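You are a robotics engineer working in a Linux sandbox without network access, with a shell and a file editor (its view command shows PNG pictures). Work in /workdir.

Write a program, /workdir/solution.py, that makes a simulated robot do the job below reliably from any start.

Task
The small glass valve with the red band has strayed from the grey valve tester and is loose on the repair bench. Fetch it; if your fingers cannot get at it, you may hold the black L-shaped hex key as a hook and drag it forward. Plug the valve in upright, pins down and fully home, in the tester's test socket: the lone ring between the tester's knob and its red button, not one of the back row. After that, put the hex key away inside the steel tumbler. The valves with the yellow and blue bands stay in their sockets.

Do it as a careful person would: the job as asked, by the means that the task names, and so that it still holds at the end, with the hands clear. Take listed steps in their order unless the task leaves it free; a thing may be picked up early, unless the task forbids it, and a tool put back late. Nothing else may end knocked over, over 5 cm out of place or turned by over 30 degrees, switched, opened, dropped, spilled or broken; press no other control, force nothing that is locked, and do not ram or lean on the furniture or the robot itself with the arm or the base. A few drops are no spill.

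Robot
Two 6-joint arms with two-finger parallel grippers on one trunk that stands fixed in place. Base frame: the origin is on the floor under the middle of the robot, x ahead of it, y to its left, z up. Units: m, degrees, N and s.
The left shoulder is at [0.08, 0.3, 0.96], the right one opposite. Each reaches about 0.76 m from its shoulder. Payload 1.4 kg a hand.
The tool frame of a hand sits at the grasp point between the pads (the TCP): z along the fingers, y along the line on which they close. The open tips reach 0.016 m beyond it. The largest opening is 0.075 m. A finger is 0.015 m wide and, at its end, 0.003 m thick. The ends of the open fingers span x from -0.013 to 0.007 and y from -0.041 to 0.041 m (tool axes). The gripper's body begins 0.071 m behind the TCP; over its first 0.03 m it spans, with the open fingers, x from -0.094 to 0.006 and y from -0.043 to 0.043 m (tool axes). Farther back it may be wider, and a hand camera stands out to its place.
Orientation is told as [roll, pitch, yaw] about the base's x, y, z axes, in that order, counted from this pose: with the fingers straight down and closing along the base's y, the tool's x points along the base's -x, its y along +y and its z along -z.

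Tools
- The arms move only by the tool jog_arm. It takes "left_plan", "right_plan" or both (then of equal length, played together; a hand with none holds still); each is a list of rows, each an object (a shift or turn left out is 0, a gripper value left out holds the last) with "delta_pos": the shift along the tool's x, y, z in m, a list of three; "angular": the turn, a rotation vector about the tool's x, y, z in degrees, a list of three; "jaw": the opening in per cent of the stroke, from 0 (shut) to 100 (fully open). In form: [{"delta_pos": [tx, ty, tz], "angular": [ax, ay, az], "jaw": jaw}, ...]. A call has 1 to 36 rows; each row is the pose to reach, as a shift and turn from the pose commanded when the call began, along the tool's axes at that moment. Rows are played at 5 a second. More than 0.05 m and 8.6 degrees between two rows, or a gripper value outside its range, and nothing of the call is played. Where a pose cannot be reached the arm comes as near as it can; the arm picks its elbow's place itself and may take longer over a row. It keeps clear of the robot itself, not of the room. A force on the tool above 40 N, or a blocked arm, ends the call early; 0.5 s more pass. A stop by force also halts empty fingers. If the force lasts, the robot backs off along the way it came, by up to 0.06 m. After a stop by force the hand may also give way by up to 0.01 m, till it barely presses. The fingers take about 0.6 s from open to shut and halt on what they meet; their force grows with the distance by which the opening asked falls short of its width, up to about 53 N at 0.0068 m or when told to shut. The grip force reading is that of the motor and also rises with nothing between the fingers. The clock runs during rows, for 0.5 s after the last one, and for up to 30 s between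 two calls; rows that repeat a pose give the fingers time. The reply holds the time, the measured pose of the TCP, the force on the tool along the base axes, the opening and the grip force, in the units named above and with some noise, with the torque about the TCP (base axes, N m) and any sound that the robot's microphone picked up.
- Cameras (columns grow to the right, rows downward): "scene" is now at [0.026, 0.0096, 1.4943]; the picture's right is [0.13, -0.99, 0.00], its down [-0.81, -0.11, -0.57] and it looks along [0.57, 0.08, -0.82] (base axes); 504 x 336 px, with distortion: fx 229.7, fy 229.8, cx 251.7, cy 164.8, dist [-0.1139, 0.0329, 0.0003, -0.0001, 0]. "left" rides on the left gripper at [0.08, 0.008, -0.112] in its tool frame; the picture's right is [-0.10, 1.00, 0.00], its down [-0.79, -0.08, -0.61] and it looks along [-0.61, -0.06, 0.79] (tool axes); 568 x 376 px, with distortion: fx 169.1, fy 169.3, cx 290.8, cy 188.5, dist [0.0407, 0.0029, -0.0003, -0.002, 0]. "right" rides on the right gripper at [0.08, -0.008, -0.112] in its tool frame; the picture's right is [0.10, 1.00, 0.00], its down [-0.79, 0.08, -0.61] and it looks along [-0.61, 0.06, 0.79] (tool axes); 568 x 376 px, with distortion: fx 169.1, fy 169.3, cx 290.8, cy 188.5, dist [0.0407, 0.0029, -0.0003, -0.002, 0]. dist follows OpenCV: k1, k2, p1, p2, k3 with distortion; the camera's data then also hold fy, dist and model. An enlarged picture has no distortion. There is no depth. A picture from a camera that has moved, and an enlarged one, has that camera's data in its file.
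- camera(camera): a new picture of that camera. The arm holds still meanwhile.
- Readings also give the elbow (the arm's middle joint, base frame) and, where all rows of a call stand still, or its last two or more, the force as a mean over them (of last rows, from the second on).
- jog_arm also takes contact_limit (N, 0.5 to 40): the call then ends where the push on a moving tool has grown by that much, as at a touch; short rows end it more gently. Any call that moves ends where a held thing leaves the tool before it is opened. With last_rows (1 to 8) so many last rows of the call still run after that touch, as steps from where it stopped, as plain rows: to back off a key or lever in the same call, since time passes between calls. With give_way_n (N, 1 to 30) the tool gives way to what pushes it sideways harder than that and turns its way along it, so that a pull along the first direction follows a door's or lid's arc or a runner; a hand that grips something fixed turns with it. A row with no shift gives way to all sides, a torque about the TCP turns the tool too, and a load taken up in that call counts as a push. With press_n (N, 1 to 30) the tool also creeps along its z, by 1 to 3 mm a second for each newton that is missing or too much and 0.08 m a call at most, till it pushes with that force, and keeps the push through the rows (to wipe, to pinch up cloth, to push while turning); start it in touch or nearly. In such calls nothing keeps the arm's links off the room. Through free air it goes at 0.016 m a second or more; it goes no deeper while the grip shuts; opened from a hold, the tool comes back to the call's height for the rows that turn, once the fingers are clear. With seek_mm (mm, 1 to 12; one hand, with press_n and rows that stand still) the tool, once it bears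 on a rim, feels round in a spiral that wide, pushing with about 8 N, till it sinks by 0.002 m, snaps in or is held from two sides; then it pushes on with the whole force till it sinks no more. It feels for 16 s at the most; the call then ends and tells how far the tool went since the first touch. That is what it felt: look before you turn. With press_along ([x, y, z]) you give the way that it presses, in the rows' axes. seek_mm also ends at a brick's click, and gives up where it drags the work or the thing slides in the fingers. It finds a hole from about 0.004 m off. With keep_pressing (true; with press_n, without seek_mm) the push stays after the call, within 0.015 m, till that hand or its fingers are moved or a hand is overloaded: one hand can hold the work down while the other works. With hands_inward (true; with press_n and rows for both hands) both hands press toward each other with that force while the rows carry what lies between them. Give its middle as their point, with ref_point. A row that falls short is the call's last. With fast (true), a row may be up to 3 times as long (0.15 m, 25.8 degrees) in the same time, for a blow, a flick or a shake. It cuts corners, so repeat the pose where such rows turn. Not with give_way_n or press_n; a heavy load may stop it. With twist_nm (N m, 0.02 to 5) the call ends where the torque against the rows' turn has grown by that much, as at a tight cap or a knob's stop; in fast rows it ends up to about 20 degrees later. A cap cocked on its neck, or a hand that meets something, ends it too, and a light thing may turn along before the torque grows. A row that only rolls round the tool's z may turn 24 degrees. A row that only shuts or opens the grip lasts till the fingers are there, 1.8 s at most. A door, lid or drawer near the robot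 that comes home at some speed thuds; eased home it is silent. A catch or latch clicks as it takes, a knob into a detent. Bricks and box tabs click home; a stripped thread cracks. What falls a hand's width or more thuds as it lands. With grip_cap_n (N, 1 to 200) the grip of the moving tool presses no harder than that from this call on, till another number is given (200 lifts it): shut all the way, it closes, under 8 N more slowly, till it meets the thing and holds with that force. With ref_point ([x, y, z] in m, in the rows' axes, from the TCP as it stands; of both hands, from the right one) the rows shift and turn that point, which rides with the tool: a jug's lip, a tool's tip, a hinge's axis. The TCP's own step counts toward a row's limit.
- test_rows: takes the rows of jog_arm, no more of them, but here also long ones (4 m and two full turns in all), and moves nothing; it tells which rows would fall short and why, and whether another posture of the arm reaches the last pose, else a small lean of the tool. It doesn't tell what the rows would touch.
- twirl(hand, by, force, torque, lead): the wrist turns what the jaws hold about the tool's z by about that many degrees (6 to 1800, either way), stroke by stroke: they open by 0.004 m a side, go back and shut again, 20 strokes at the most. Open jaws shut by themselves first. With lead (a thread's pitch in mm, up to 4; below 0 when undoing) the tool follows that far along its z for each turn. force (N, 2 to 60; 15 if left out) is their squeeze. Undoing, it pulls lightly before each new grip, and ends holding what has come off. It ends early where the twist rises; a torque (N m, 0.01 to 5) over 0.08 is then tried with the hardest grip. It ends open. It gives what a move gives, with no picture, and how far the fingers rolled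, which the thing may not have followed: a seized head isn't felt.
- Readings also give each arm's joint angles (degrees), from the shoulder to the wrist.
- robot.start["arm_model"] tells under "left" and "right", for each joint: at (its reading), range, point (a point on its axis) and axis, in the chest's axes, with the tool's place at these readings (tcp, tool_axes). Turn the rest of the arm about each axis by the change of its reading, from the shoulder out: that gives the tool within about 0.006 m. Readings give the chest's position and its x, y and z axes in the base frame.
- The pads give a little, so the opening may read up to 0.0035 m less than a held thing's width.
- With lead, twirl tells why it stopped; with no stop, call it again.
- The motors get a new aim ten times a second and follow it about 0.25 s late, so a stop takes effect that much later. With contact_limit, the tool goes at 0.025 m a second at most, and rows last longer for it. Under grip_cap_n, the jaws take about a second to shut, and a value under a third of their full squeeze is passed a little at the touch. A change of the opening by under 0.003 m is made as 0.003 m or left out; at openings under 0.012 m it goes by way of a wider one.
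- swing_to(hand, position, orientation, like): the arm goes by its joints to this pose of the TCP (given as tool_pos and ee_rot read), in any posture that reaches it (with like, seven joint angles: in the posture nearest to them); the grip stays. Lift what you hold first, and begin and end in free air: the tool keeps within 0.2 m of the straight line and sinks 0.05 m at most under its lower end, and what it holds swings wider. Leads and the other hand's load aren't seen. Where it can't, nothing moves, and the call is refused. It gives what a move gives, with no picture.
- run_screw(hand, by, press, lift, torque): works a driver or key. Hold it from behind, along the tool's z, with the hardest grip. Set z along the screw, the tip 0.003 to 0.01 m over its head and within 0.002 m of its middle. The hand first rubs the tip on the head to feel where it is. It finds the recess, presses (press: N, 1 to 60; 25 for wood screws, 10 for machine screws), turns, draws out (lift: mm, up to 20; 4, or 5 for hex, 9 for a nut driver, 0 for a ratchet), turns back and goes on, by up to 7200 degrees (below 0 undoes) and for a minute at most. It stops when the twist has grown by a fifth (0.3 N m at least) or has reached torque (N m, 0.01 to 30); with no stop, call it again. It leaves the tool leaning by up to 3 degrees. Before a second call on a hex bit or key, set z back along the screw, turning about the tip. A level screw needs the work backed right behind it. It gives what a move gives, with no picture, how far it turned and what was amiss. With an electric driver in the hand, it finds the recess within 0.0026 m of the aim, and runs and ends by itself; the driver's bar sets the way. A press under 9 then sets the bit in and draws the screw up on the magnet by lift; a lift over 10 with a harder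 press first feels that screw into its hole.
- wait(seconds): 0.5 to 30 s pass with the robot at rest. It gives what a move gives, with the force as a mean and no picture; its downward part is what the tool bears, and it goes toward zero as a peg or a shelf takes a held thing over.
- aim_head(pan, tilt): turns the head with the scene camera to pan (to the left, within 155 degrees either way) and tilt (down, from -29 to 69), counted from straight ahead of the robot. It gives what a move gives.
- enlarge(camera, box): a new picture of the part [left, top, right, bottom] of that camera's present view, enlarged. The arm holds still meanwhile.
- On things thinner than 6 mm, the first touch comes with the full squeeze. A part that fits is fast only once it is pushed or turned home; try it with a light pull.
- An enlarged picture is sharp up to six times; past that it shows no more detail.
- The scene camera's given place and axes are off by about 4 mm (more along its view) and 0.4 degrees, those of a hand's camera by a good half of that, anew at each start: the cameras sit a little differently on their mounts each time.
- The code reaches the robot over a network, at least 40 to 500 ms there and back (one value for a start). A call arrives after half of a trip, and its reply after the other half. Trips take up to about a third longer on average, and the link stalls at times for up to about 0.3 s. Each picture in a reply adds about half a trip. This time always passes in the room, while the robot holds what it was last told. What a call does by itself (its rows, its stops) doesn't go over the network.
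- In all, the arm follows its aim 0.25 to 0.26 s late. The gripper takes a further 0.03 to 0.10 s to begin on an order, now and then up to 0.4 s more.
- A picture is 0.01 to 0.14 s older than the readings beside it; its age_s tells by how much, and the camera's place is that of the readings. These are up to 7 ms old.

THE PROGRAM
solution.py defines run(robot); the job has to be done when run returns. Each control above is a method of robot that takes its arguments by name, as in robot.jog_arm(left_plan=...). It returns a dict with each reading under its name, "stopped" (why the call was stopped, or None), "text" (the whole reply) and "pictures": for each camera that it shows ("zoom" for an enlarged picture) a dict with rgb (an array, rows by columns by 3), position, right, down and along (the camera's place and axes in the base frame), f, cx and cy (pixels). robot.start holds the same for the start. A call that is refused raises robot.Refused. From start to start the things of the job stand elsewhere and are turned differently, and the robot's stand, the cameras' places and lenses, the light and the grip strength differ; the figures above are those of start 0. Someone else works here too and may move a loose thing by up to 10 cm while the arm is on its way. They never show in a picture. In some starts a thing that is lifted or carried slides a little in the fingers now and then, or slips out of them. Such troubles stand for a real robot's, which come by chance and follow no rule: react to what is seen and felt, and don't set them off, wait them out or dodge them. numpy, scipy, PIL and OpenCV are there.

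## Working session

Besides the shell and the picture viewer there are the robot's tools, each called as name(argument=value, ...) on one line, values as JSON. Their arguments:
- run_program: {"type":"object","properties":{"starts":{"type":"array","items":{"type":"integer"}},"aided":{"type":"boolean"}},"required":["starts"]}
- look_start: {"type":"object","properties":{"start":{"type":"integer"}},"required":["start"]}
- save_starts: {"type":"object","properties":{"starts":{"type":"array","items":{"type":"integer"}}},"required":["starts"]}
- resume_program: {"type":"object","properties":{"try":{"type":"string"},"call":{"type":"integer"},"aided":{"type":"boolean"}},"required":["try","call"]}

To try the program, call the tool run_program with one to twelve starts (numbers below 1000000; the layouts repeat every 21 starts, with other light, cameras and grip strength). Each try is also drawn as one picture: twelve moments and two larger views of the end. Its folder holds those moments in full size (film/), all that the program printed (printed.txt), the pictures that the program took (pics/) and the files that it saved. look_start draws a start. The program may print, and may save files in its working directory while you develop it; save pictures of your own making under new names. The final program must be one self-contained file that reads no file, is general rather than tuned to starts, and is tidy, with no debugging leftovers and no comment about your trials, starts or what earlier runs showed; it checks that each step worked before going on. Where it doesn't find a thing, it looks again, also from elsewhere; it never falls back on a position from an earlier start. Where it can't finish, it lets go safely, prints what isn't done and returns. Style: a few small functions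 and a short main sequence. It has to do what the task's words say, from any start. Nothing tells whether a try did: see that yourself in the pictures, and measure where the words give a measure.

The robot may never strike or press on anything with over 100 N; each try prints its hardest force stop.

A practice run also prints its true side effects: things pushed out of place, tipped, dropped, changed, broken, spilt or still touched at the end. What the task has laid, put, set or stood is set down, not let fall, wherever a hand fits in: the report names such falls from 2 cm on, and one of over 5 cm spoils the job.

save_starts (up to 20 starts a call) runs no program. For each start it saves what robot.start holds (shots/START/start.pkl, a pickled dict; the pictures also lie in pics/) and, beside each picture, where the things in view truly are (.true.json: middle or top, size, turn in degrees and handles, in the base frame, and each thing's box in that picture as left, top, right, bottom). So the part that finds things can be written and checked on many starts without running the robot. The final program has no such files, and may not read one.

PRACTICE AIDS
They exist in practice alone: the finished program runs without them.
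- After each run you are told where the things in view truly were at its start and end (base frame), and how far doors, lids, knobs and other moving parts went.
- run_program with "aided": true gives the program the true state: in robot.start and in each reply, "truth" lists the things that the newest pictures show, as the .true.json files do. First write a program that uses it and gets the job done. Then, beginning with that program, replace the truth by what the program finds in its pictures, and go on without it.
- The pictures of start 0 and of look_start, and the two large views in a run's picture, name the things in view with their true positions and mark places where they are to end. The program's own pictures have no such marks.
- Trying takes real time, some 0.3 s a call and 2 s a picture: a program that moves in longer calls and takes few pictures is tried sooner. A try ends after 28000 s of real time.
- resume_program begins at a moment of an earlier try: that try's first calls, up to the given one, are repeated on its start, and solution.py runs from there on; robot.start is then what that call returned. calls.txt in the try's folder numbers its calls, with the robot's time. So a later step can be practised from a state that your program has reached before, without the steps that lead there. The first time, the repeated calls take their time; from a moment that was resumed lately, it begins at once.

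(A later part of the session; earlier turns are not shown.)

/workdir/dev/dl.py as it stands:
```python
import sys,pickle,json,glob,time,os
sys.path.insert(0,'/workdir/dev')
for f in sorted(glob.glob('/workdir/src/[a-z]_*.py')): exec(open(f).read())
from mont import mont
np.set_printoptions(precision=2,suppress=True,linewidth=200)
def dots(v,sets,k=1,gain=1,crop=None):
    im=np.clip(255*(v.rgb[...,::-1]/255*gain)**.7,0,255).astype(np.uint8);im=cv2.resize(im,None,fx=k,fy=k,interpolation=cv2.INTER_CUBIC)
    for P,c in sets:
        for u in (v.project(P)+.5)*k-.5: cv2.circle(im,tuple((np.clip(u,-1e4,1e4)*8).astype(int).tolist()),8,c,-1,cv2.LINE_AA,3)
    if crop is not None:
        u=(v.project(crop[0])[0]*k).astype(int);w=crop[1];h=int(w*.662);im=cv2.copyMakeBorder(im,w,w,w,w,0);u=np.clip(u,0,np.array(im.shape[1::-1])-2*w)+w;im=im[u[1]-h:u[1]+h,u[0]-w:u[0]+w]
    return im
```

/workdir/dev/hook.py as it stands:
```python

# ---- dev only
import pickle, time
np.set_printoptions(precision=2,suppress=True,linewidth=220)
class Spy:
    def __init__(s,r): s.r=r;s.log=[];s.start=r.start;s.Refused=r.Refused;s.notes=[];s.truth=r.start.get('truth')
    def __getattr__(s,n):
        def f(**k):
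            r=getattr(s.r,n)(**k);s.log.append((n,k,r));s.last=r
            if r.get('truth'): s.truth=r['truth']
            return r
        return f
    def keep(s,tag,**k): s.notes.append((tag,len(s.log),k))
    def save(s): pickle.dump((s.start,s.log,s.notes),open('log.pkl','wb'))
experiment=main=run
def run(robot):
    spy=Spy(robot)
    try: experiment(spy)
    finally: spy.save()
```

run_program(starts=[182,183,184,185,186,187,188,191,193,195], aided=true)

```text
start 182: the program ran to its end; ended at 212 s after 114 calls; force stops 0; side effects: none; picture: runs/039_start182/film.png
truly, at the start (base frame, m): banded valve middle [0.7, 0.32, 0.853], turned 0.0 degrees; valve tester test socket middle [0.626, 0.06, 0.892], turned -90.0 degrees; hex key middle [0.559, 0.404, 0.822], turned 84.0 degrees; steel tumbler middle [0.53, -0.083, 0.864], turned -124.0 degrees; heater voltage knob middle [0.626, 0.155, 0.899], turned to 0.0 degrees (shut 0.0, open 120.0); valve tester power switch middle [0.626, -0.14, 0.896], turned to -7.0 degrees (shut -7.0, open 7.0); shorts test button middle [0.621, -0.085, 0.894], slid to -0.0 (shut 0.0, open 0.003); pickup bobbin middle [0.716, -0.34, 0.895], turned to 0.0 degrees (shut 0.0, open 360.0); crimping lever middle [0.599, -0.55, 1.007], turned to -50.0 degrees (shut -50.0, open 3.0); emission test button middle [0.621, -0.03, 0.894], slid to -0.0 (shut 0.0, open 0.003); small parts drawer middle [0.636, 0.5, 0.716], slid to 0.0 (shut 0.0, open 0.3); banded valve middle [0.741, 0.13, 0.918], turned -90.0 degrees; waxing sponge middle [0.536, -0.67, 0.836]; banded valve middle [0.741, 0.08, 0.918], turned -90.0 degrees; string drawer middle [0.636, 0.0, 0.716], slid to 0.0 (shut 0.0, open 0.3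); soldering iron middle [0.781, 0.53, 0.863], turned -90.0 degrees
truly, at the end (base frame, m): banded valve middle [0.626, 0.06, 0.918], turned -24.0 degrees; valve tester test socket middle [0.626, 0.06, 0.892], turned -90.0 degrees; hex key middle [0.538, -0.083, 0.871], turned 168.0 degrees; steel tumbler middle [0.53, -0.083, 0.864], turned -124.0 degrees; crimping lever middle [0.599, -0.55, 1.007], turned to -50.0 degrees (shut -50.0, open 3.0); waxing sponge middle [0.536, -0.67, 0.836]; pickup winder crank middle [0.548, -0.37, 0.895], turned to 0.0 degrees (shut 0.0, open 360.0)
truly, parts that move: heater voltage knob turns from 0 (shut) to 120 (open) degrees: 0 at the start, 0 to 0 on the way, 0 at the end; valve tester power switch turns from -7 (shut) to 7 (open) degrees: -7 at the start, -7 to -7 on the way, -7 at the end; shorts test button slides from 0 (shut) to 3 (open) mm: -0 at the start, -0 to -0 on the way, -0 at the end; pickup bobbin turns from 0 (shut) to 360 (open) degrees: 0 at the start, 0 to 0 on the way, 0 at the end; crimping lever turns from -50 (shut) to 3 (open) degrees: -50 at the start, -50 to -50 on the way, -50 at the end; emission test button slides from 0 (shut) to 3 (open) mm: -0 at the start, -0 to -0 on the way, -0 at the end; small parts drawer slides from 0 (shut) to 300 (open) mm: 0 at the start, 0 to 0 on the way, 0 at the end; string drawer slides from 0 (shut) to 300 (open) mm: 0 at the start, 0 to 0 on the way, 0 at the end

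start 183: the program ran to its end; ended at 245 s after 116 calls; force stops 0; side effects: none; picture: runs/039_start183/film.png
truly, at the start (base frame, m): banded valve middle [0.7, 0.27, 0.853], turned 0.0 degrees; valve tester test socket middle [0.626, 0.01, 0.892], turned -90.0 degrees; hex key middle [0.516, 0.218, 0.822], turned 146.0 degrees; steel tumbler middle [0.53, -0.086, 0.864], turned -95.0 degrees; pickup winder crank middle [0.548, -0.42, 0.895], turned to 0.0 degrees (shut 0.0, open 360.0); turns counter reset button middle [0.608, -0.39, 0.944], slid to -0.0 (shut 0.0, open 0.003); valve tester power switch middle [0.626, -0.19, 0.896], turned to -7.0 degrees (shut -7.0, open 7.0); shorts test button middle [0.621, -0.135, 0.894], slid to -0.0 (shut 0.0, open 0.003); heater voltage knob middle [0.626, 0.105, 0.899], turned to 0.0 degrees (shut 0.0, open 120.0); emission test button middle [0.621, -0.08, 0.894], slid to -0.0 (shut 0.0, open 0.003); small parts drawer middle [0.636, 0.45, 0.716], slid to 0.0 (shut 0.0, open 0.3); solder reel middle [0.766, 0.37, 0.834], turned 0.0 degrees; crimping lever middle [0.599, -0.6, 1.007], turned to -50.0 degrees (shut -50.0, open 3.0); string drawer middle [0.636, -0.05, 0.716], slid to 0.0 (shut 0.0, open 0.3); soldering iron middle [0.781, 0.48, 0.863], turned -90.0 degrees; soldering iron stand middle [0.756, 0.48, 0.846], turned -90.0 degrees
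truly, at the end (base frame, m): banded valve middle [0.626, 0.01, 0.918], turned -24.0 degrees; valve tester test socket middle [0.626, 0.01, 0.892], turned -90.0 degrees; hex key middle [0.538, -0.084, 0.872], turned -174.0 degrees; steel tumbler middle [0.53, -0.086, 0.864], turned -95.0 degrees; pickup winder crank middle [0.548, -0.42, 0.895], turned to 0.0 degrees (shut 0.0, open 360.0); crimping lever middle [0.599, -0.6, 1.007], turned to -50.0 degrees (shut -50.0, open 3.0); turns counter reset button middle [0.608, -0.39, 0.944], slid to -0.0 (shut 0.0, open 0.003); waxing sponge middle [0.536, -0.72, 0.836]
truly, parts that move: pickup winder crank turns from 0 (shut) to 360 (open) degrees: 0 at the start, 0 to 0 on the way, 0 at the end; turns counter reset button slides from 0 (shut) to 3 (open) mm: -0 at the start, -0 to -0 on the way, -0 at the end; valve tester power switch turns from -7 (shut) to 7 (open) degrees: -7 at the start, -7 to -7 on the way, -7 at the end; shorts test button slides from 0 (shut) to 3 (open) mm: -0 at the start, -0 to -0 on the way, -0 at the end; heater voltage knob turns from 0 (shut) to 120 (open) degrees: 0 at the start, 0 to 0 on the way, 0 at the end; emission test button slides from 0 (shut) to 3 (open) mm: -0 at the start, -0 to -0 on the way, -0 at the end; small parts drawer slides from 0 (shut) to 300 (open) mm: 0 at the start, 0 to 0 on the way, 0 at the end; crimping lever turns from -50 (shut) to 3 (open) degrees: -50 at the start, -50 to -50 on the way, -50 at the end

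start 184: the program ran to its end; ended at 379 s after 200 calls; force stops 0; side effects: none; picture: runs/039_start184/film.png
truly, at the start (base frame, m): banded valve middle [0.7, 0.22, 0.853], turned 0.0 degrees; valve tester test socket middle [0.626, -0.04, 0.892], turned -90.0 degrees; hex key middle [0.549, 0.299, 0.822], turned -119.0 degrees; steel tumbler middle [0.53, -0.089, 0.864], turned 135.0 degrees; pickup winder crank middle [0.548, -0.47, 0.895], turned to 0.0 degrees (shut 0.0, open 360.0); valve tester power switch middle [0.626, -0.24, 0.896], turned to -7.0 degrees (shut -7.0, open 7.0); shorts test button middle [0.621, -0.185, 0.894], slid to -0.0 (shut 0.0, open 0.003); turns counter reset button middle [0.608, -0.44, 0.944], slid to -0.0 (shut 0.0, open 0.003); emission test button middle [0.621, -0.13, 0.894], slid to -0.0 (shut 0.0, open 0.003); small parts drawer middle [0.636, 0.4, 0.716], slid to 0.0 (shut 0.0, open 0.3); heater voltage knob middle [0.626, 0.055, 0.899], turned to 0.0 degrees (shut 0.0, open 120.0); pickup bobbin middle [0.716, -0.44, 0.895], turned to 0.0 degrees (shut 0.0, open 360.0); string drawer middle [0.636, -0.1, 0.716], slid to 0.0 (shut 0.0, open 0.3); soldering iron middle [0.781, 0.43, 0.863], turned -90.0 degrees; solder reel middle [0.766, 0.32, 0.834], turned 0.0 degrees; soldering iron stand middle [0.756, 0.43, 0.846], turned -90.0 degrees
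truly, at the end (base frame, m): banded valve middle [0.626, -0.04, 0.918], turned -14.0 degrees; valve tester test socket middle [0.626, -0.04, 0.892], turned -90.0 degrees; hex key middle [0.535, -0.097, 0.868], turned 133.0 degrees; steel tumbler middle [0.53, -0.089, 0.864], turned 135.0 degrees; pickup winder crank middle [0.548, -0.47, 0.895], turned to 0.0 degrees (shut 0.0, open 360.0); crimping lever middle [0.599, -0.65, 1.007], turned to -50.0 degrees (shut -50.0, open 3.0); turns counter reset button middle [0.608, -0.44, 0.944], slid to -0.0 (shut 0.0, open 0.003); waxing sponge middle [0.536, -0.77, 0.836]
truly, parts that move: pickup winder crank turns from 0 (shut) to 360 (open) degrees: 0 at the start, 0 to 0 on the way, 0 at the end; valve tester power switch turns from -7 (shut) to 7 (open) degrees: -7 at the start, -7 to -7 on the way, -7 at the end; shorts test button slides from 0 (shut) to 3 (open) mm: -0 at the start, -0 to -0 on the way, -0 at the end; turns counter reset button slides from 0 (shut) to 3 (open) mm: -0 at the start, -0 to -0 on the way, -0 at the end; emission test button slides from 0 (shut) to 3 (open) mm: -0 at the start, -0 to -0 on the way, -0 at the end; small parts drawer slides from 0 (shut) to 300 (open) mm: 0 at the start, 0 to 0 on the way, 0 at the end; heater voltage knob turns from 0 (shut) to 120 (open) degrees: 0 at the start, 0 to 0 on the way, 0 at the end; pickup bobbin turns from 0 (shut) to 360 (open) degrees: 0 at the start, 0 to 0 on the way, 0 at the end
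A try went wrong: the key is not in the fingers.
A try went wrong: the left arm stopped: stopped in row 5 (left hand): the held thing left the tool; the commanded pose is now the measured one.
A try went wrong: the left arm stopped: stopped in row 17 (left hand): the held thing left the tool; the commanded pose is now the measured one.

start 185: the program ran to its end; ended at 281 s after 114 calls; force stops 0; side effects: none; picture: runs/039_start185/film.png
truly, at the start (base frame, m): banded valve middle [0.7, 0.27, 0.853], turned 0.0 degrees; valve tester test socket middle [0.626, 0.01, 0.892], turned -90.0 degrees; hex key middle [0.516, 0.303, 0.822], turned -25.0 degrees; steel tumbler middle [0.526, -0.132, 0.864], turned -33.0 degrees; pickup winder crank middle [0.548, -0.42, 0.895], turned to 0.0 degrees (shut 0.0, open 360.0); turns counter reset button middle [0.608, -0.39, 0.944], slid to -0.0 (shut 0.0, open 0.003); valve tester power switch middle [0.626, -0.19, 0.896], turned to -7.0 degrees (shut -7.0, open 7.0); shorts test button middle [0.621, -0.135, 0.894], slid to -0.0 (shut 0.0, open 0.003); heater voltage knob middle [0.626, 0.105, 0.899], turned to 0.0 degrees (shut 0.0, open 120.0); emission test button middle [0.621, -0.08, 0.894], slid to -0.0 (shut 0.0, open 0.003); small parts drawer middle [0.636, 0.45, 0.716], slid to 0.0 (shut 0.0, open 0.3); solder reel middle [0.766, 0.37, 0.834], turned 0.0 degrees; crimping lever middle [0.599, -0.6, 1.007], turned to -50.0 degrees (shut -50.0, open 3.0); string drawer middle [0.636, -0.05, 0.716], slid to 0.0 (shut 0.0, open 0.3); soldering iron middle [0.781, 0.48, 0.863], turned -90.0 degrees; soldering iron stand middle [0.756, 0.48, 0.846], turned -90.0 degrees
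truly, at the end (base frame, m): banded valve middle [0.626, 0.01, 0.918], turned -24.0 degrees; valve tester test socket middle [0.626, 0.01, 0.892], turned -90.0 degrees; hex key middle [0.533, -0.127, 0.872], turned -177.0 degrees; steel tumbler middle [0.526, -0.132, 0.864], turned -33.0 degrees; crimping lever middle [0.599, -0.6, 1.007], turned to -50.0 degrees (shut -50.0, open 3.0); pickup winder crank middle [0.548, -0.42, 0.895], turned to 0.0 degrees (shut 0.0, open 360.0); waxing sponge middle [0.536, -0.72, 0.836]
truly, parts that move: pickup winder crank turns from 0 (shut) to 360 (open) degrees: 0 at the start, 0 to 0 on the way, 0 at the end; turns counter reset button slides from 0 (shut) to 3 (open) mm: -0 at the start, -0 to -0 on the way, -0 at the end; valve tester power switch turns from -7 (shut) to 7 (open) degrees: -7 at the start, -7 to -7 on the way, -7 at the end; shorts test button slides from 0 (shut) to 3 (open) mm: -0 at the start, -0 to -0 on the way, -0 at the end; heater voltage knob turns from 0 (shut) to 120 (open) degrees: 0 at the start, 0 to 0 on the way, 0 at the end; emission test button slides from 0 (shut) to 3 (open) mm: -0 at the start, -0 to -0 on the way, -0 at the end; small parts drawer slides from 0 (shut) to 300 (open) mm: 0 at the start, 0 to 0 on the way, 0 at the end; crimping lever turns from -50 (shut) to 3 (open) degrees: -50 at the start, -50 to -50 on the way, -50 at the end

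start 186: the program ran to its end; ended at 294 s after 136 calls; force stops 1, the hardest at 40 N; side effects: none; picture: runs/039_start186/film.png
truly, at the start (base frame, m): banded valve middle [0.7, 0.32, 0.853], turned 0.0 degrees; valve tester test socket middle [0.626, 0.06, 0.892], turned -90.0 degrees; hex key middle [0.574, 0.285, 0.822], turned -85.0 degrees; steel tumbler middle [0.532, -0.184, 0.864], turned 77.0 degrees; heater voltage knob middle [0.626, 0.155, 0.899], turned to 0.0 degrees (shut 0.0, open 120.0); valve tester power switch middle [0.626, -0.14, 0.896], turned to -7.0 degrees (shut -7.0, open 7.0); shorts test button middle [0.621, -0.085, 0.894], slid to -0.0 (shut 0.0, open 0.003); pickup bobbin middle [0.716, -0.34, 0.895], turned to 0.0 degrees (shut 0.0, open 360.0); crimping lever middle [0.599, -0.55, 1.007], turned to -50.0 degrees (shut -50.0, open 3.0); emission test button middle [0.621, -0.03, 0.894], slid to -0.0 (shut 0.0, open 0.003); small parts drawer middle [0.636, 0.5, 0.716], slid to 0.0 (shut 0.0, open 0.3); banded valve middle [0.741, 0.13, 0.918], turned -90.0 degrees; waxing sponge middle [0.536, -0.67, 0.836]; banded valve middle [0.741, 0.08, 0.918], turned -90.0 degrees; soldering iron middle [0.781, 0.53, 0.863], turned -90.0 degrees; string drawer middle [0.636, 0.0, 0.716], slid to 0.0 (shut 0.0, open 0.3)
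truly, at the end (base frame, m): banded valve middle [0.626, 0.06, 0.918], turned -54.0 degrees; hex key middle [0.54, -0.18, 0.872], turned -167.0 degrees; steel tumbler middle [0.532, -0.184, 0.864], turned 77.0 degrees; crimping lever middle [0.599, -0.55, 1.007], turned to -50.0 degrees (shut -50.0, open 3.0); pickup winder crank middle [0.548, -0.37, 0.895], turned to 0.0 degrees (shut 0.0, open 360.0); waxing sponge middle [0.536, -0.67, 0.836]; turns counter reset button middle [0.608, -0.34, 0.944], slid to -0.0 (shut 0.0, open 0.003)
truly, parts that move: heater voltage knob turns from 0 (shut) to 120 (open) degrees: 0 at the start, 0 to 0 on the way, 0 at the end; valve tester power switch turns from -7 (shut) to 7 (open) degrees: -7 at the start, -7 to -7 on the way, -7 at the end; shorts test button slides from 0 (shut) to 3 (open) mm: -0 at the start, -0 to -0 on the way, -0 at the end; pickup bobbin turns from 0 (shut) to 360 (open) degrees: 0 at the start, 0 to 0 on the way, 0 at the end; crimping lever turns from -50 (shut) to 3 (open) degrees: -50 at the start, -50 to -50 on the way, -50 at the end; emission test button slides from 0 (shut) to 3 (open) mm: -0 at the start, -0 to -0 on the way, -0 at the end; small parts drawer slides from 0 (shut) to 300 (open) mm: 0 at the start, 0 to 0 on the way, 0 at the end; string drawer slides from 0 (shut) to 300 (open) mm: 0 at the start, 0 to 0 on the way, 0 at the end
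A try went wrong: the left arm stopped: stopped in row 11 (left hand): the force on the tool passed its limit at 40 N (the readings are from after the stop); the commanded pose is now the measured one.

start 187: the program ran to its end; ended at 311 s after 140 calls; force stops 0; side effects: none; picture: runs/039_start187/film.png
truly, at the start (base frame, m): banded valve middle [0.7, 0.12, 0.853], turned 0.0 degrees; valve tester test socket middle [0.626, -0.14, 0.892], turned -90.0 degrees; hex key middle [0.544, 0.091, 0.822], turned 34.0 degrees; steel tumbler middle [0.526, -0.263, 0.864], turned 15.0 degrees; shorts test button middle [0.621, -0.285, 0.894], slid to -0.0 (shut 0.0, open 0.003); emission test button middle [0.621, -0.23, 0.894], slid to -0.0 (shut 0.0, open 0.003); small parts drawer middle [0.636, 0.3, 0.716], slid to 0.0 (shut 0.0, open 0.3); pickup winder crank middle [0.548, -0.57, 0.895], turned to 0.0 degrees (shut 0.0, open 360.0); string drawer middle [0.636, -0.2, 0.716], slid to 0.0 (shut 0.0, open 0.3); iron cord middle [0.667, 0.472, 0.826]; turns counter reset button middle [0.608, -0.54, 0.944], slid to -0.0 (shut 0.0, open 0.003); heater voltage knob middle [0.626, -0.045, 0.899], turned to 0.0 degrees (shut 0.0, open 120.0); soldering iron middle [0.781, 0.33, 0.863], turned -90.0 degrees; soldering iron stand middle [0.756, 0.33, 0.846], turned -90.0 degrees; solder reel middle [0.766, 0.22, 0.834], turned 0.0 degrees; banded valve middle [0.741, -0.12, 0.918], turned -90.0 degrees
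truly, at the end (base frame, m): banded valve middle [0.627, -0.14, 0.918], turned -22.0 degrees; valve tester test socket middle [0.626, -0.14, 0.892], turned -90.0 degrees; hex key middle [0.534, -0.264, 0.871], turned 157.0 degrees; steel tumbler middle [0.526, -0.263, 0.864], turned 14.0 degrees
truly, parts that move: shorts test button slides from 0 (shut) to 3 (open) mm: -0 at the start, -0 to -0 on the way, -0 at the end; emission test button slides from 0 (shut) to 3 (open) mm: -0 at the start, -0 to -0 on the way, -0 at the end; small parts drawer slides from 0 (shut) to 300 (open) mm: 0 at the start, 0 to 0 on the way, 0 at the end; pickup winder crank turns from 0 (shut) to 360 (open) degrees: 0 at the start, 0 to 0 on the way, 0 at the end; string drawer slides from 0 (shut) to 300 (open) mm: 0 at the start, 0 to 0 on the way, 0 at the end; turns counter reset button slides from 0 (shut) to 3 (open) mm: -0 at the start, -0 to -0 on the way, -0 at the end; heater voltage knob turns from 0 (shut) to 120 (open) degrees: 0 at the start, 0 to 0 on the way, 0 at the end; supply power switch turns from -7 (shut) to 7 (open) degrees: -7 at the start, -7 to -7 on the way, -7 at the end

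start 188: the program ran to its end; ended at 178 s after 94 calls; force stops 0; side effects: none; picture: runs/039_start188/film.png
truly, at the start (base frame, m): banded valve middle [0.7, 0.32, 0.853], turned 0.0 degrees; valve tester test socket middle [0.626, 0.06, 0.892], turned -90.0 degrees; hex key middle [0.522, 0.169, 0.822], turned 42.0 degrees; steel tumbler middle [0.519, -0.123, 0.864], turned 114.0 degrees; pickup winder crank middle [0.548, -0.37, 0.895], turned to 0.0 degrees (shut 0.0, open 360.0); heater voltage knob middle [0.626, 0.155, 0.899], turned to 0.0 degrees (shut 0.0, open 120.0); valve tester power switch middle [0.626, -0.14, 0.896], turned to -7.0 degrees (shut -7.0, open 7.0); shorts test button middle [0.621, -0.085, 0.894], slid to -0.0 (shut 0.0, open 0.003); pickup bobbin middle [0.716, -0.34, 0.895], turned to 0.0 degrees (shut 0.0, open 360.0); crimping lever middle [0.599, -0.55, 1.007], turned to -50.0 degrees (shut -50.0, open 3.0); emission test button middle [0.621, -0.03, 0.894], slid to -0.0 (shut 0.0, open 0.003); small parts drawer middle [0.636, 0.5, 0.716], slid to 0.0 (shut 0.0, open 0.3); banded valve middle [0.741, 0.13, 0.918], turned -90.0 degrees; solder reel middle [0.766, 0.42, 0.834], turned 0.0 degrees; waxing sponge middle [0.536, -0.67, 0.836]; banded valve middle [0.741, 0.08, 0.918], turned -90.0 degrees
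truly, at the end (base frame, m): banded valve middle [0.626, 0.06, 0.918], turned -24.0 degrees; valve tester test socket middle [0.626, 0.06, 0.892], turned -90.0 degrees; hex key middle [0.526, -0.132, 0.869], turned 131.0 degrees; steel tumbler middle [0.519, -0.123, 0.864], turned 114.0 degrees; crimping lever middle [0.599, -0.55, 1.007], turned to -50.0 degrees (shut -50.0, open 3.0); waxing sponge middle [0.536, -0.67, 0.836]; pickup winder crank middle [0.548, -0.37, 0.895], turned to 0.0 degrees (shut 0.0, open 360.0)
truly, parts that move: pickup winder crank turns from 0 (shut) to 360 (open) degrees: 0 at the start, 0 to 0 on the way, 0 at the end; heater voltage knob turns from 0 (shut) to 120 (open) degrees: 0 at the start, 0 to 0 on the way, 0 at the end; valve tester power switch turns from -7 (shut) to 7 (open) degrees: -7 at the start, -7 to -7 on the way, -7 at the end; shorts test button slides from 0 (shut) to 3 (open) mm: -0 at the start, -0 to -0 on the way, -0 at the end; pickup bobbin turns from 0 (shut) to 360 (open) degrees: 0 at the start, 0 to 0 on the way, 0 at the end; crimping lever turns from -50 (shut) to 3 (open) degrees: -50 at the start, -50 to -50 on the way, -50 at the end; emission test button slides from 0 (shut) to 3 (open) mm: -0 at the start, -0 to -0 on the way, -0 at the end; small parts drawer slides from 0 (shut) to 300 (open) mm: 0 at the start, 0 to 0 on the way, 0 at the end

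start 191: the program ran to its end; ended at 264 s after 139 calls; force stops 0; side effects: none; picture: runs/039_start191/film.png
truly, at the start (base frame, m): banded valve middle [0.304, 0.686, 0.853], turned 45.0 degrees; valve tester test socket middle [0.436, 0.45, 0.892], turned -45.0 degrees; hex key middle [0.209, 0.53, 0.822], turned -71.0 degrees; steel tumbler middle [0.598, 0.222, 0.865], turned -75.0 degrees; small parts drawer middle [0.132, 0.768, 0.716], slid to 0.0 (shut 0.0, open 0.3); soldering iron middle [0.213, 0.892, 0.863], turned -45.0 degrees; solder reel middle [0.28, 0.803, 0.834], turned 45.0 degrees; soldering iron stand middle [0.195, 0.874, 0.846], turned -45.0 degrees; iron cord middle [0.032, 0.912, 0.826]; heater voltage knob middle [0.368, 0.517, 0.899], turned to 0.0 degrees (shut 0.0, open 120.0); banded valve middle [0.467, 0.581, 0.918], turned -45.0 degrees; fume extractor middle [0.436, 0.846, 0.917], turned -45.0 degrees; extractor fan middle [0.441, 0.851, 0.935], turned to -0.0 degrees (shut 0.0, open 360.0); banded valve middle [0.503, 0.545, 0.918], turned -45.0 degrees
truly, at the end (base frame, m): banded valve middle [0.436, 0.45, 0.918], turned 8.0 degrees; hex key middle [0.612, 0.218, 0.87], turned 170.0 degrees; steel tumbler middle [0.599, 0.223, 0.865], turned -75.0 degrees; soldering iron middle [0.213, 0.892, 0.863], turned -45.0 degrees; heater voltage knob middle [0.368, 0.517, 0.899], turned to 0.0 degrees (shut 0.0, open 120.0); solder reel middle [0.28, 0.803, 0.834], turned 45.0 degrees; soldering iron stand middle [0.195, 0.874, 0.846], turned -45.0 degrees; iron cord middle [0.032, 0.912, 0.826]; small parts drawer middle [0.132, 0.768, 0.716], slid to 0.0 (shut 0.0, open 0.3); banded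 valve middle [0.467, 0.581, 0.918], turned -45.0 degrees
truly, parts that move: small parts drawer slides from 0 (shut) to 300 (open) mm: 0 at the start, 0 to 0 on the way, 0 at the end; heater voltage knob turns from 0 (shut) to 120 (open) degrees: 0 at the start, 0 to 0 on the way, 0 at the end; extractor fan turns from 0 (shut) to 360 (open) degrees: -0 at the start, -0 to -0 on the way, -0 at the end; emission test button slides from 0 (shut) to 3 (open) mm: -0 at the start, -0 to -0 on the way, -0 at the end; shorts test button slides from 0 (shut) to 3 (open) mm: -0 at the start, -0 to -0 on the way, -0 at the end; valve tester power switch turns from -7 (shut) to 7 (open) degrees: -7 at the start, -7 to -7 on the way, -7 at the end; string drawer slides from 0 (shut) to 300 (open) mm: 0 at the start, 0 to 0 on the way, 0 at the end; supply voltage knob turns from 0 (shut) to 210 (open) degrees: 0 at the start, 0 to 0 on the way, 0 at the end

start 193: the program ran to its end; ended at 198 s after 107 calls; force stops 0; side effects: none; picture: runs/039_start193/film.png
truly, at the start (base frame, m): banded valve middle [0.269, 0.792, 0.853], turned 45.0 degrees; hex key middle [0.141, 0.653, 0.822], turned 123.0 degrees; steel tumbler middle [0.553, 0.294, 0.864], turned 57.0 degrees; shorts test button middle [0.499, 0.45, 0.894], slid to -0.0 (shut 0.0, open 0.003); emission test button middle [0.46, 0.489, 0.894], slid to -0.0 (shut 0.0, open 0.003); pickup winder crank middle [0.649, 0.196, 0.895], turned to 0.0 degrees (shut 0.0, open 360.0); string drawer middle [0.45, 0.521, 0.716], slid to 0.0 (shut 0.0, open 0.3); emission meter needle middle [0.531, 0.563, 0.894], turned to -0.0 degrees (shut 0.0, open 80.0)
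truly, at the end (base frame, m): banded valve middle [0.4, 0.556, 0.918], turned 13.0 degrees; valve tester test socket middle [0.4, 0.556, 0.892], turned -45.0 degrees; hex key middle [0.563, 0.295, 0.869], turned 164.0 degrees; steel tumbler middle [0.553, 0.294, 0.864], turned 57.0 degrees
truly, parts that move: shorts test button slides from 0 (shut) to 3 (open) mm: -0 at the start, -0 to -0 on the way, -0 at the end; emission test button slides from 0 (shut) to 3 (open) mm: -0 at the start, -0 to -0 on the way, -0 at the end; pickup winder crank turns from 0 (shut) to 360 (open) degrees: 0 at the start, 0 to 0 on the way, 0 at the end; string drawer slides from 0 (shut) to 300 (open) mm: 0 at the start, 0 to 0 on the way, 0 at the end; emission meter needle turns from 0 (shut) to 80 (open) degrees: -0 at the start, -0 to -0 on the way, -0 at the end; crimping lever turns from -50 (shut) to 3 (open) degrees: -50 at the start, -50 to -50 on the way, -50 at the end; dummy load switch turns from -7 (shut) to 7 (open) degrees: -7 at the start, -7 to -7 on the way, -7 at the end; supply voltage knob turns from 0 (shut) to 210 (open) degrees: 0 at the start, 0 to 0 on the way, 0 at the end

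start 195: the program ran to its end; ended at 214 s after 119 calls; force stops 0; side effects: none; picture: runs/039_start195/film.png
truly, at the start (base frame, m): banded valve middle [0.304, 0.757, 0.853], turned 45.0 degrees; valve tester test socket middle [0.436, 0.52, 0.892], turned -45.0 degrees; hex key middle [0.176, 0.658, 0.822], turned -25.0 degrees; steel tumbler middle [0.45, 0.346, 0.864], turned -103.0 degrees; small parts drawer middle [0.132, 0.839, 0.716], slid to 0.0 (shut 0.0, open 0.3); heater voltage knob middle [0.368, 0.588, 0.899], turned to 0.0 degrees (shut 0.0, open 120.0); solder reel middle [0.28, 0.874, 0.834], turned 45.0 degrees; soldering iron middle [0.213, 0.962, 0.863], turned -45.0 degrees; soldering iron stand middle [0.195, 0.945, 0.846], turned -45.0 degrees; iron cord middle [0.032, 0.982, 0.826]; banded valve middle [0.467, 0.651, 0.918], turned -45.0 degrees; extractor power switch middle [0.441, 0.858, 0.861], turned to -7.0 degrees (shut -7.0, open 7.0); banded valve middle [0.503, 0.616, 0.918], turned -45.0 degrees; emission test button middle [0.496, 0.453, 0.894], slid to -0.0 (shut 0.0, open 0.003)
truly, at the end (base frame, m): banded valve middle [0.435, 0.52, 0.918], turned 5.0 degrees; valve tester test socket middle [0.436, 0.52, 0.892], turned -45.0 degrees; hex key middle [0.463, 0.345, 0.87], turned 170.0 degrees; steel tumbler middle [0.45, 0.346, 0.864], turned -103.0 degrees; heater voltage knob middle [0.368, 0.588, 0.899], turned to 0.0 degrees (shut 0.0, open 120.0); soldering iron middle [0.213, 0.962, 0.863], turned -45.0 degrees; small parts drawer middle [0.132, 0.839, 0.716], slid to 0.0 (shut 0.0, open 0.3); iron cord middle [0.032, 0.982, 0.826]
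truly, parts that move: small parts drawer slides from 0 (shut) to 300 (open) mm: 0 at the start, 0 to 0 on the way, 0 at the end; heater voltage knob turns from 0 (shut) to 120 (open) degrees: 0 at the start, 0 to 0 on the way, 0 at the end; extractor power switch turns from -7 (shut) to 7 (open) degrees: -7 at the start, -7 to -7 on the way, -7 at the end; emission test button slides from 0 (shut) to 3 (open) mm: -0 at the start, -0 to -0 on the way, -0 at the end; extractor fan turns from 0 (shut) to 360 (open) degrees: -0 at the start, -0 to -0 on the way, -0 at the end; shorts test button slides from 0 (shut) to 3 (open) mm: -0 at the start, -0 to -0 on the way, -0 at the end; valve tester power switch turns from -7 (shut) to 7 (open) degrees: -7 at the start, -7 to -7 on the way, -7 at the end; supply voltage knob turns from 0 (shut) to 210 (open) degrees: 0 at the start, 0 to 0 on the way, 0 at the end
```

```bash
cd /workdir && ls && cat dev/build.sh && wc -l src/*.py && diff -r src dev/src039 && echo same
```

```text
__pycache__
dev
pics
runs
shots
solution.py
src
start0
#!/bin/bash
# build.sh [experiment.py]: concatenates src/ (plus dev hook and experiment) into solution.py
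cd /workdir
if [ -n "$1" ]; then cat src/[a-z]_*.py dev/hook.py "$1" > solution.py; else cat src/[a-z]_*.py > solution.py; fi
python3 -m py_compile solution.py
  118 src/a_geom.py
  222 src/b_view.py
  232 src/c_arm.py
  303 src/d_find.py
  194 src/e_plan.py
   80 src/f_things.py
  321 src/g_job.py
 1470 total
same
```

```bash
cd /workdir && timeout 550 python3 dev/rp.py 039_start186 2>&1 | grep -v -E "^[0-9]+ (key|tum|body|cal) " | cut -c1-200 | tail -60
```

```text
36 grip 19.8 [ 72.1 261.1 -17.8]
37   moved valve [ 3  2 66] yaw-31 tilt1
38   moved valve [ 1  3 52] yaw-31 tilt1
39   moved valve [ 0  2 44] yaw-31 tilt1
39 grip 19.8 [-1.2  0.7 43.9]
43 measured [ 0.7  1.6 43.8] [0.3 0. ] exp [-1.2  0.7 43.9] [ 0  2 44] yaw-31 tilt1
44   moved valve [ 0  2 38] yaw-31 tilt0
45   moved valve [ 1  1 49] yaw-31 tilt1
46   moved valve [ 0  0 36] yaw-31 tilt0
47 touch [-0.3  0.7 -0.8] tips 98.9
48   moved valve [ 0  0 32] yaw-31 tilt0
48 push 14 [-0.5 -0.6 -3. ]
49   moved valve [ 0  0 28] yaw-31 tilt0
49 ! stopped in row 11 (left hand): the force on the to snap
A try went wrong: the left arm stopped: stopped in row 11 (left hand): the force on the tool passed its limit at 40 N (the readings are from after the stop); the commanded pose is now the measured one
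50 grip 19.8 [ 0.3 -0.2 27.3]
51   moved valve [-37 129  70] yaw-43 tilt4
51 !  pop
52   moved valve [-37 129  50] yaw-43 tilt2
53   moved valve [-37 130  44] yaw-43 tilt1
54   moved valve [-36 130  33] yaw-44 tilt0
55 touch [ 0.7 -0.3 -2.1] tips 95.6
61 band 0.62 [-34.5 130.1  33. ] [0. 0. 1.] [-35 130  33] yaw-44 tilt0
61 plan valve left hold 16 None
65 confirm valve None
69 band 0.62 [-34.6 130.1  33. ] [0. 0. 1.] [-35 130  33] yaw-44 tilt0
75 grip 19.2 [-34.6 129.7  33. ]
76   moved valve [-34 131  55] yaw-43 tilt2
76 grip 19.2 [-33.6 130.   56.4]
77   moved valve [ 1  3 61] yaw-55 tilt0
78   moved valve [ 2  3 55] yaw-55 tilt1
79   moved valve [ 0  2 43] yaw-55 tilt1
79 grip 19.2 [-1.3  0.3 44.5]
83 measured [ 0.9  1.9 43.3] [0.3 0. ] exp [-1.3  0.3 44.5] [ 0  2 43] yaw-55 tilt1
84 grip 19.2 [-0.8  0.2 45.7]
88 measured [-0.5 -0.  46. ] [ 0.6 -0.3] exp [-0.8  0.2 45.7] [-1  0 46] yaw-55 tilt1
89   moved valve [-1  0 39] yaw-55 tilt0
90   moved valve [-1  0 46] yaw-55 tilt1
91   moved valve [ 0  0 37] yaw-55 tilt0
92 touch [0.3 0.1 0.3] tips 107.6
93   moved valve [ 0  0 32] yaw-54 tilt1
93 push 14 [-0.  -0.3 -3.1]
94   moved valve [ 0  0 28] yaw-54 tilt0
94 !  snap
94 push 20 [ 0.6 -0.1 -7.1]
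95 push 20 [ 0.6 -0.1 -7.2]
102 measured [ 0.3  0.2 28.1] [-0.2  0.7] exp [ 0.  0. 28.] [ 0  0 28] yaw-54 tilt0
110 plan key left hold 16 None
114 confirm key [-53.1 227.  -67.5]
119 touch [ 0.1  0.2 -1. ] tips -1.0
120 grip 4.2 [-55.  226.8 -67.6]
121   moved key [-57 224 -46] yaw-86 tilt1
121 grip 4.2 [-56.2 227.  -44.8]
122   moved key [-107  202    7] yaw-87 tilt90
123   moved key [ -91 -243  131] yaw-46 tilt102
124   moved key [ -90 -244  121] yaw-46 tilt101
124 grip 4.2 [ -94.1 -244.   123.9]
128   moved key [ -91 -242   -8] yaw134 tilt89
130 grip 4.2 [ -94.3 -242.4   -6.1]
131   moved key [ -86 -240  -18] yaw-167 tilt86
```

```bash
cd /workdir && cat src/g_job.py
```

```text
# ---------------------------------------------------------------- the robot at the bench

def park(arm):
    """Fold the arm up, out of the scene camera's view."""
    side, pan = (1 if arm.side == "left" else -1), arm.robot.start["head pan, tilt"][0]
    joints = np.array([arm.chain.leftward * side * max(side * pan + 60, 30), -30, 120, 30, 90, 0])
    if np.abs(joints - arm.commanded).max() > 1:
        travel(arm, joints)


def find_tester(robot):
    """The tester's pose in the base frame."""
    camera, (pan, tilt) = Camera(robot, "scene", camera_pose), robot.start["head pan, tilt"]
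    for turn, nod in ((0, 0), (15, -8), (-15, -8), (45, 0), (-45, 0)):
        if turn:
            robot.aim_head(pan=pan + turn, tilt=tilt + nod)
        rough = guess_tester(camera.look())
        if rough is not None:
            tester = locate_tester(camera.zoom(place(rough, 0.05 * X), 0.46), rough)
            if tester is not None:
                return tester
    raise Trouble("the tester is not in sight")


def calibrate(arm):
    """Learn the arm's errors from several views of the tester."""
    joints, good = lookouts(arm), 0
    marks = np.array([middle for middle, _ in MARKS.values()])
    for lookout in spread_out(joints[in_sight(arm, joints, marks).sum(-1) >= 4], 14):
        travel(arm, lookout)
        arm.look()
        good += arm.marks_seen >= 4
        if good == 6:
            arm.calibrated = True
            return
    arm.forget_errors()
    raise Trouble(f"the {arm.side} hand's camera does not find the tester")


class Workplace:
    """The calibrated arms, the scene camera and the tumbler that stands in the way."""

    def __init__(self, robot):
        self.robot, arms = robot, [Arm(robot, side) for side in ("left", "right")]
        for arm in arms:
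            arm.go(arm.chain.solve(pose(shift=0.16 * Z) @ arm.tool(), arm.joints)[0])
            park(arm)
        base = inverse(find_tester(robot))
        self.scene = Camera(robot, "scene", lambda picture: base @ camera_pose(picture))
        for arm in arms:
            arm.base = base
        self.arms = [arm for arm in arms if len(lookouts(arm)) > 50]
        self.fittings, self.close_up, self.doubted = list(FITTINGS), None, []
        self.tumbler = self.find("tumbler", spot_tumbler)

    def blocks(self):
        tumbler = block(self.tumbler[:2, 3], (0, 0), TUMBLER_RADIUS, TUMBLER_RIM, TUMBLER_BORE)
        return [*self.fittings, tumbler]

    def get_ready(self, arm):
        for other in self.arms:
            if other is not arm:
                park(other)
        if not arm.calibrated:
            calibrate(arm)

    def scene_views(self):
        for arm in self.arms:
            park(arm)
        self.scene.look()
        for y in (0.24, -0.14, 0.44, -0.36):
            yield self.scene, self.scene.zoom(np.array([0, y, BENCH]), 0.52)

    def hand_views(self):
        for arm in self.arms:
            self.get_ready(arm)
            for lookout in survey(arm, 12):
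                travel(arm, lookout)
                yield arm.camera, arm.look()

    def find(self, name, spot):
        """Where a thing is. Places where no hand could get it are passed over for one search."""
        for views in (self.scene_views(), self.hand_views()):
            for camera, view in views:
                at = spot(camera, view)
                if at is not None and all(size(at[:3, 3] - p) > 0.015 for p in self.doubted):
                    self.close_up = camera.close_up
                    return at
        self.doubted.clear()
        raise Trouble(f"the {name} is nowhere to be seen")


# ---------------------------------------------------------------- picking up and putting down

HOVER = 0.05                        # the hand takes its last look from this far over its goal


def check_grip(arm):
    if not arm.thing.width[0] < arm.opening < arm.thing.width[1]:
        raise Trouble(f"the {arm.thing.name} is not in the fingers")


def grasp(arm, thing, tool, hold):
    joints = arm.reach(tool)
    over = arm.column(joints, HOVER)[-1]
    if size(gap(arm.tool(), tool)[:3]) > HOVER + 0.03:
        travel(arm, over)
    arm.go(over)
    if place(tool, finger_points(0)[0])[:, 2].min() < BENCH + 0.001:
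        arm.touch(joints)
    else:
        arm.settle(joints - 2 * SHOULDER_DOWN)
        arm.lower(joints)
    arm.set_jaws(0)
    off = gap(np.eye(4), inverse(tool) @ arm.tool())       # the jaws themselves centre the thing
    arm.thing, arm.hold = thing, hold @ pose(off[4] * Y, off[:3] * [1, 0, 1])
    check_grip(arm)


def release(arm):
    gape, arm.thing = arm.thing.gape, None
    arm.set_jaws(gape)
    arm.rise(0.07)


def put_down(work, arm, places):
    joints = arm.reach(best_tool(arm, arm.thing, places, arm.hold, work.blocks()))
    travel(arm, arm.column(joints, 0.03)[-1], work.blocks(), low=arm.thing is KEY)
    arm.touch(joints)
    release(arm)


def pick_up(work, arm, thing, planned, hold):
    """Take a last look and lift the thing. If it has moved meanwhile, return its new pose."""
    arm.set_jaws(thing.gape)
    tool = best_tool(arm, thing, thing.starts(planned), hold, work.blocks())
    travel(arm, arm.column(arm.reach(tool), HOVER)[-1])
    arm.look()
    seen = thing.confirm(arm, planned)
    at = work.find(thing.name, thing.spot) if seen is None else seen
    if size(place(at, thing.body) - place(planned, thing.body)).max() > 0.012:
        return at
    work.get_ready(arm)
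    try:
        grasp(arm, thing, best_tool(arm, thing, thing.starts(at), hold, work.blocks()), hold)
    except Trouble:
        thing.holds.shun(hold, 2.5)
        if seen is None:
            work.doubted.append(at[:3, 3])
        raise
    arm.rise(0.03)
    check_grip(arm)
    return None


def fetch(work, thing, targets):
    """Get a thing into a hand that can take it to one of the targets; returns that arm."""
    at = None
    for _ in range(10):
        at = work.find(thing.name, thing.spot) if at is None else at
        try:
            arm, hold, rest = plan(work.arms, thing, at, targets, work.blocks(), work.close_up)
        except Trouble:
            work.doubted.append(at[:3, 3])
            raise
        was_calibrated = arm.calibrated
        work.get_ready(arm)
        if was_calibrated:
            at = pick_up(work, arm, thing, at, hold)
        if arm.thing and rest is None:
            return arm
        if arm.thing:
            put_down(work, arm, Choices.only(rest))
    raise Trouble(f"the {thing.name} could not be picked up")


# ---------------------------------------------------------------- the job

def measure_valve(work, arm, expected, doubt):
    """The valve's pose at the socket, from the hand's camera and the scene camera together."""
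    arm.look()
    work.scene.look()
    views = [arm.correct(arm.camera.zoom(0.02 * Z, 0.15)), work.scene.zoom(0.02 * Z, 0.15)]
    valve, shares = trace_band([on_socket(view) for view in views], expected, doubt)
    if shares.max() < 0.5:
        raise Trouble("the valve is not seen at the socket")
    return valve


def line_up(work, arm):
    """Hold the valve upright just over the socket; returns the tool's pose for it to be home."""
    for _ in range(4):
        home = best_tool(arm, VALVE, Choices.only(SEATED), arm.hold, work.blocks())
        arm.settle(arm.reach(pose(shift=0.02 * Z) @ home))
        check_grip(arm)
        upright, expected = home @ inverse(arm.hold), arm.held()
        valve = measure_valve(work, arm, expected, [1, 3, 0.01, 0.004, 0.002, 0.004])
        arm.hold = inverse(valve) @ arm.tool()
        if size(place(valve, VALVE.body) - place(expected, VALVE.body)).max() < 0.0025:
            break
    return upright @ arm.hold


def push_home(arm, home):
    """Set the valve on the socket and push ever harder, till it has snapped in; then once more."""
    arm.sounds = ""
    outward = unit((home[:3, 3] - arm.shoulder()) * [1, 1, 0])      # a sinking hand drifts inward
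    arm.touch(arm.reach(pose(shift=0.007 * Z + 0.001 * outward) @ home))
    if arm.held()[2, 3] < -0.002:   # it sank unresisted, so the pins have yet to find their holes
        arm.settle(arm.reach(pose(shift=0.002 * Z) @ home))
    for force in (14, 20, 25, 30, 36):
        arm.push(arm.reach(home), force)
        if "snap" in arm.sounds:
            arm.push(arm.reach(home), force)
            break
    arm.relax()
    return "snap" in arm.sounds


def plug_valve(work):
    arm = fetch(work, VALVE, Choices.only(SEATED))
    over = best_tool(arm, VALVE, Choices.only(pose(shift=0.025 * Z)), arm.hold, work.blocks())
    travel(arm, arm.reach(over), work.blocks())
    for _ in range(6):
        home = line_up(work, arm)
        if push_home(arm, home):
            break
        arm.lift(3)
    else:
        raise Trouble("the valve does not snap into the socket")
    seated = home @ inverse(arm.hold)
    release(arm)
    valve = measure_valve(work, arm, seated, [2, 2, 0.01, 0.0005, 0.0005, 0.004])
    if valve[2, 3] > SEATED[2, 3] + 0.003:
        raise Trouble("the valve does not sit fully home")
    work.fittings.append(block((0, 0), radius=0.013, top=0.062))


def tumbler_has_moved(work):
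    """Look at the tumbler once more; it is taken to be where it was unless it shows elsewhere."""
    work.scene.look()
    known, seen = work.tumbler, spot_tumbler(work.scene, work.scene.zoom(work.tumbler[:3, 3], 0.45))
    work.tumbler = known if seen is None else seen
    return size(gap(known, work.tumbler)[:3]) > 0.008


def upend(work, arm):
    """Turn the key on end low over the bench, away from its edge, before it is raised."""
    spots = grid([-0.105], np.arange(-0.2, 0.3, 0.05), [BENCH + 0.032])
    spots = spots[clearance(spots[:, None], work.blocks()) > 0.05]
    places = on_end(spots, -5 * size(spots - place(arm.held(), KEY_BODY).mean(0)))
    tool = best_tool(arm, KEY, places, arm.hold, work.blocks())
    travel(arm, arm.reach(tool), work.blocks(), low=True)


def check_stowed(work):
    """The key's tip shows on the rim; if the wall hides it, the key must not lie on the bench."""
    work.scene.look()
    if not key_on_rim(work.scene.zoom(work.tumbler[:3, 3], 0.45), work.tumbler):
        if any(spot_key(camera, view) is not None for camera, view in work.scene_views()):
            raise Trouble("the key lies on the bench")


def stow_key(work):
    work.tumbler = work.find("tumbler", spot_tumbler)
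    arm = fetch(work, KEY, inside(work.tumbler))
    upend(work, arm)
    for _ in range(4):
        joints = arm.reach(best_tool(arm, KEY, inside(work.tumbler), arm.hold, work.blocks()))
        travel(arm, joints - 12 * SHOULDER_DOWN, work.blocks())
        arm.settle(joints - 12 * SHOULDER_DOWN)
        check_grip(arm)
        if tumbler_has_moved(work):
            continue
        arm.lower(joints)
        if not tumbler_has_moved(work):
            break
        arm.lift(12)
    else:
        raise Trouble("the tumbler does not stay in place")
    check_grip(arm)
    release(arm)
    park(arm)
    check_stowed(work)


def let_go(work):
    """Set down what a hand still holds and take the hands out of the way."""
    for arm in work.arms:
        if arm.thing:
            arm.thing.holds.shun(arm.hold, 0.7)
            with suppress(Trouble):
                check_grip(arm)
                put_down(work, arm, arm.thing.rests)
        if arm.thing:
            release(arm)
        park(arm)


def persist(step, work):
    for _ in range(12):
        try:
            let_go(work)
            return step(work)
        except (Trouble, work.robot.Refused) as trouble:
            print(f"A try went wrong: {trouble}.")
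    let_go(work)
    raise Trouble("every try went wrong")


def run(robot):
    steps = {plug_valve: "plugging the valve in", stow_key: "putting the key away"}
    try:
        work = Workplace(robot)
        for step in list(steps):
            persist(step, work)
            del steps[step]
    except (Trouble, robot.Refused) as trouble:
        print(f"Not done: {' and '.join(steps.values())}, as {trouble}.")
```

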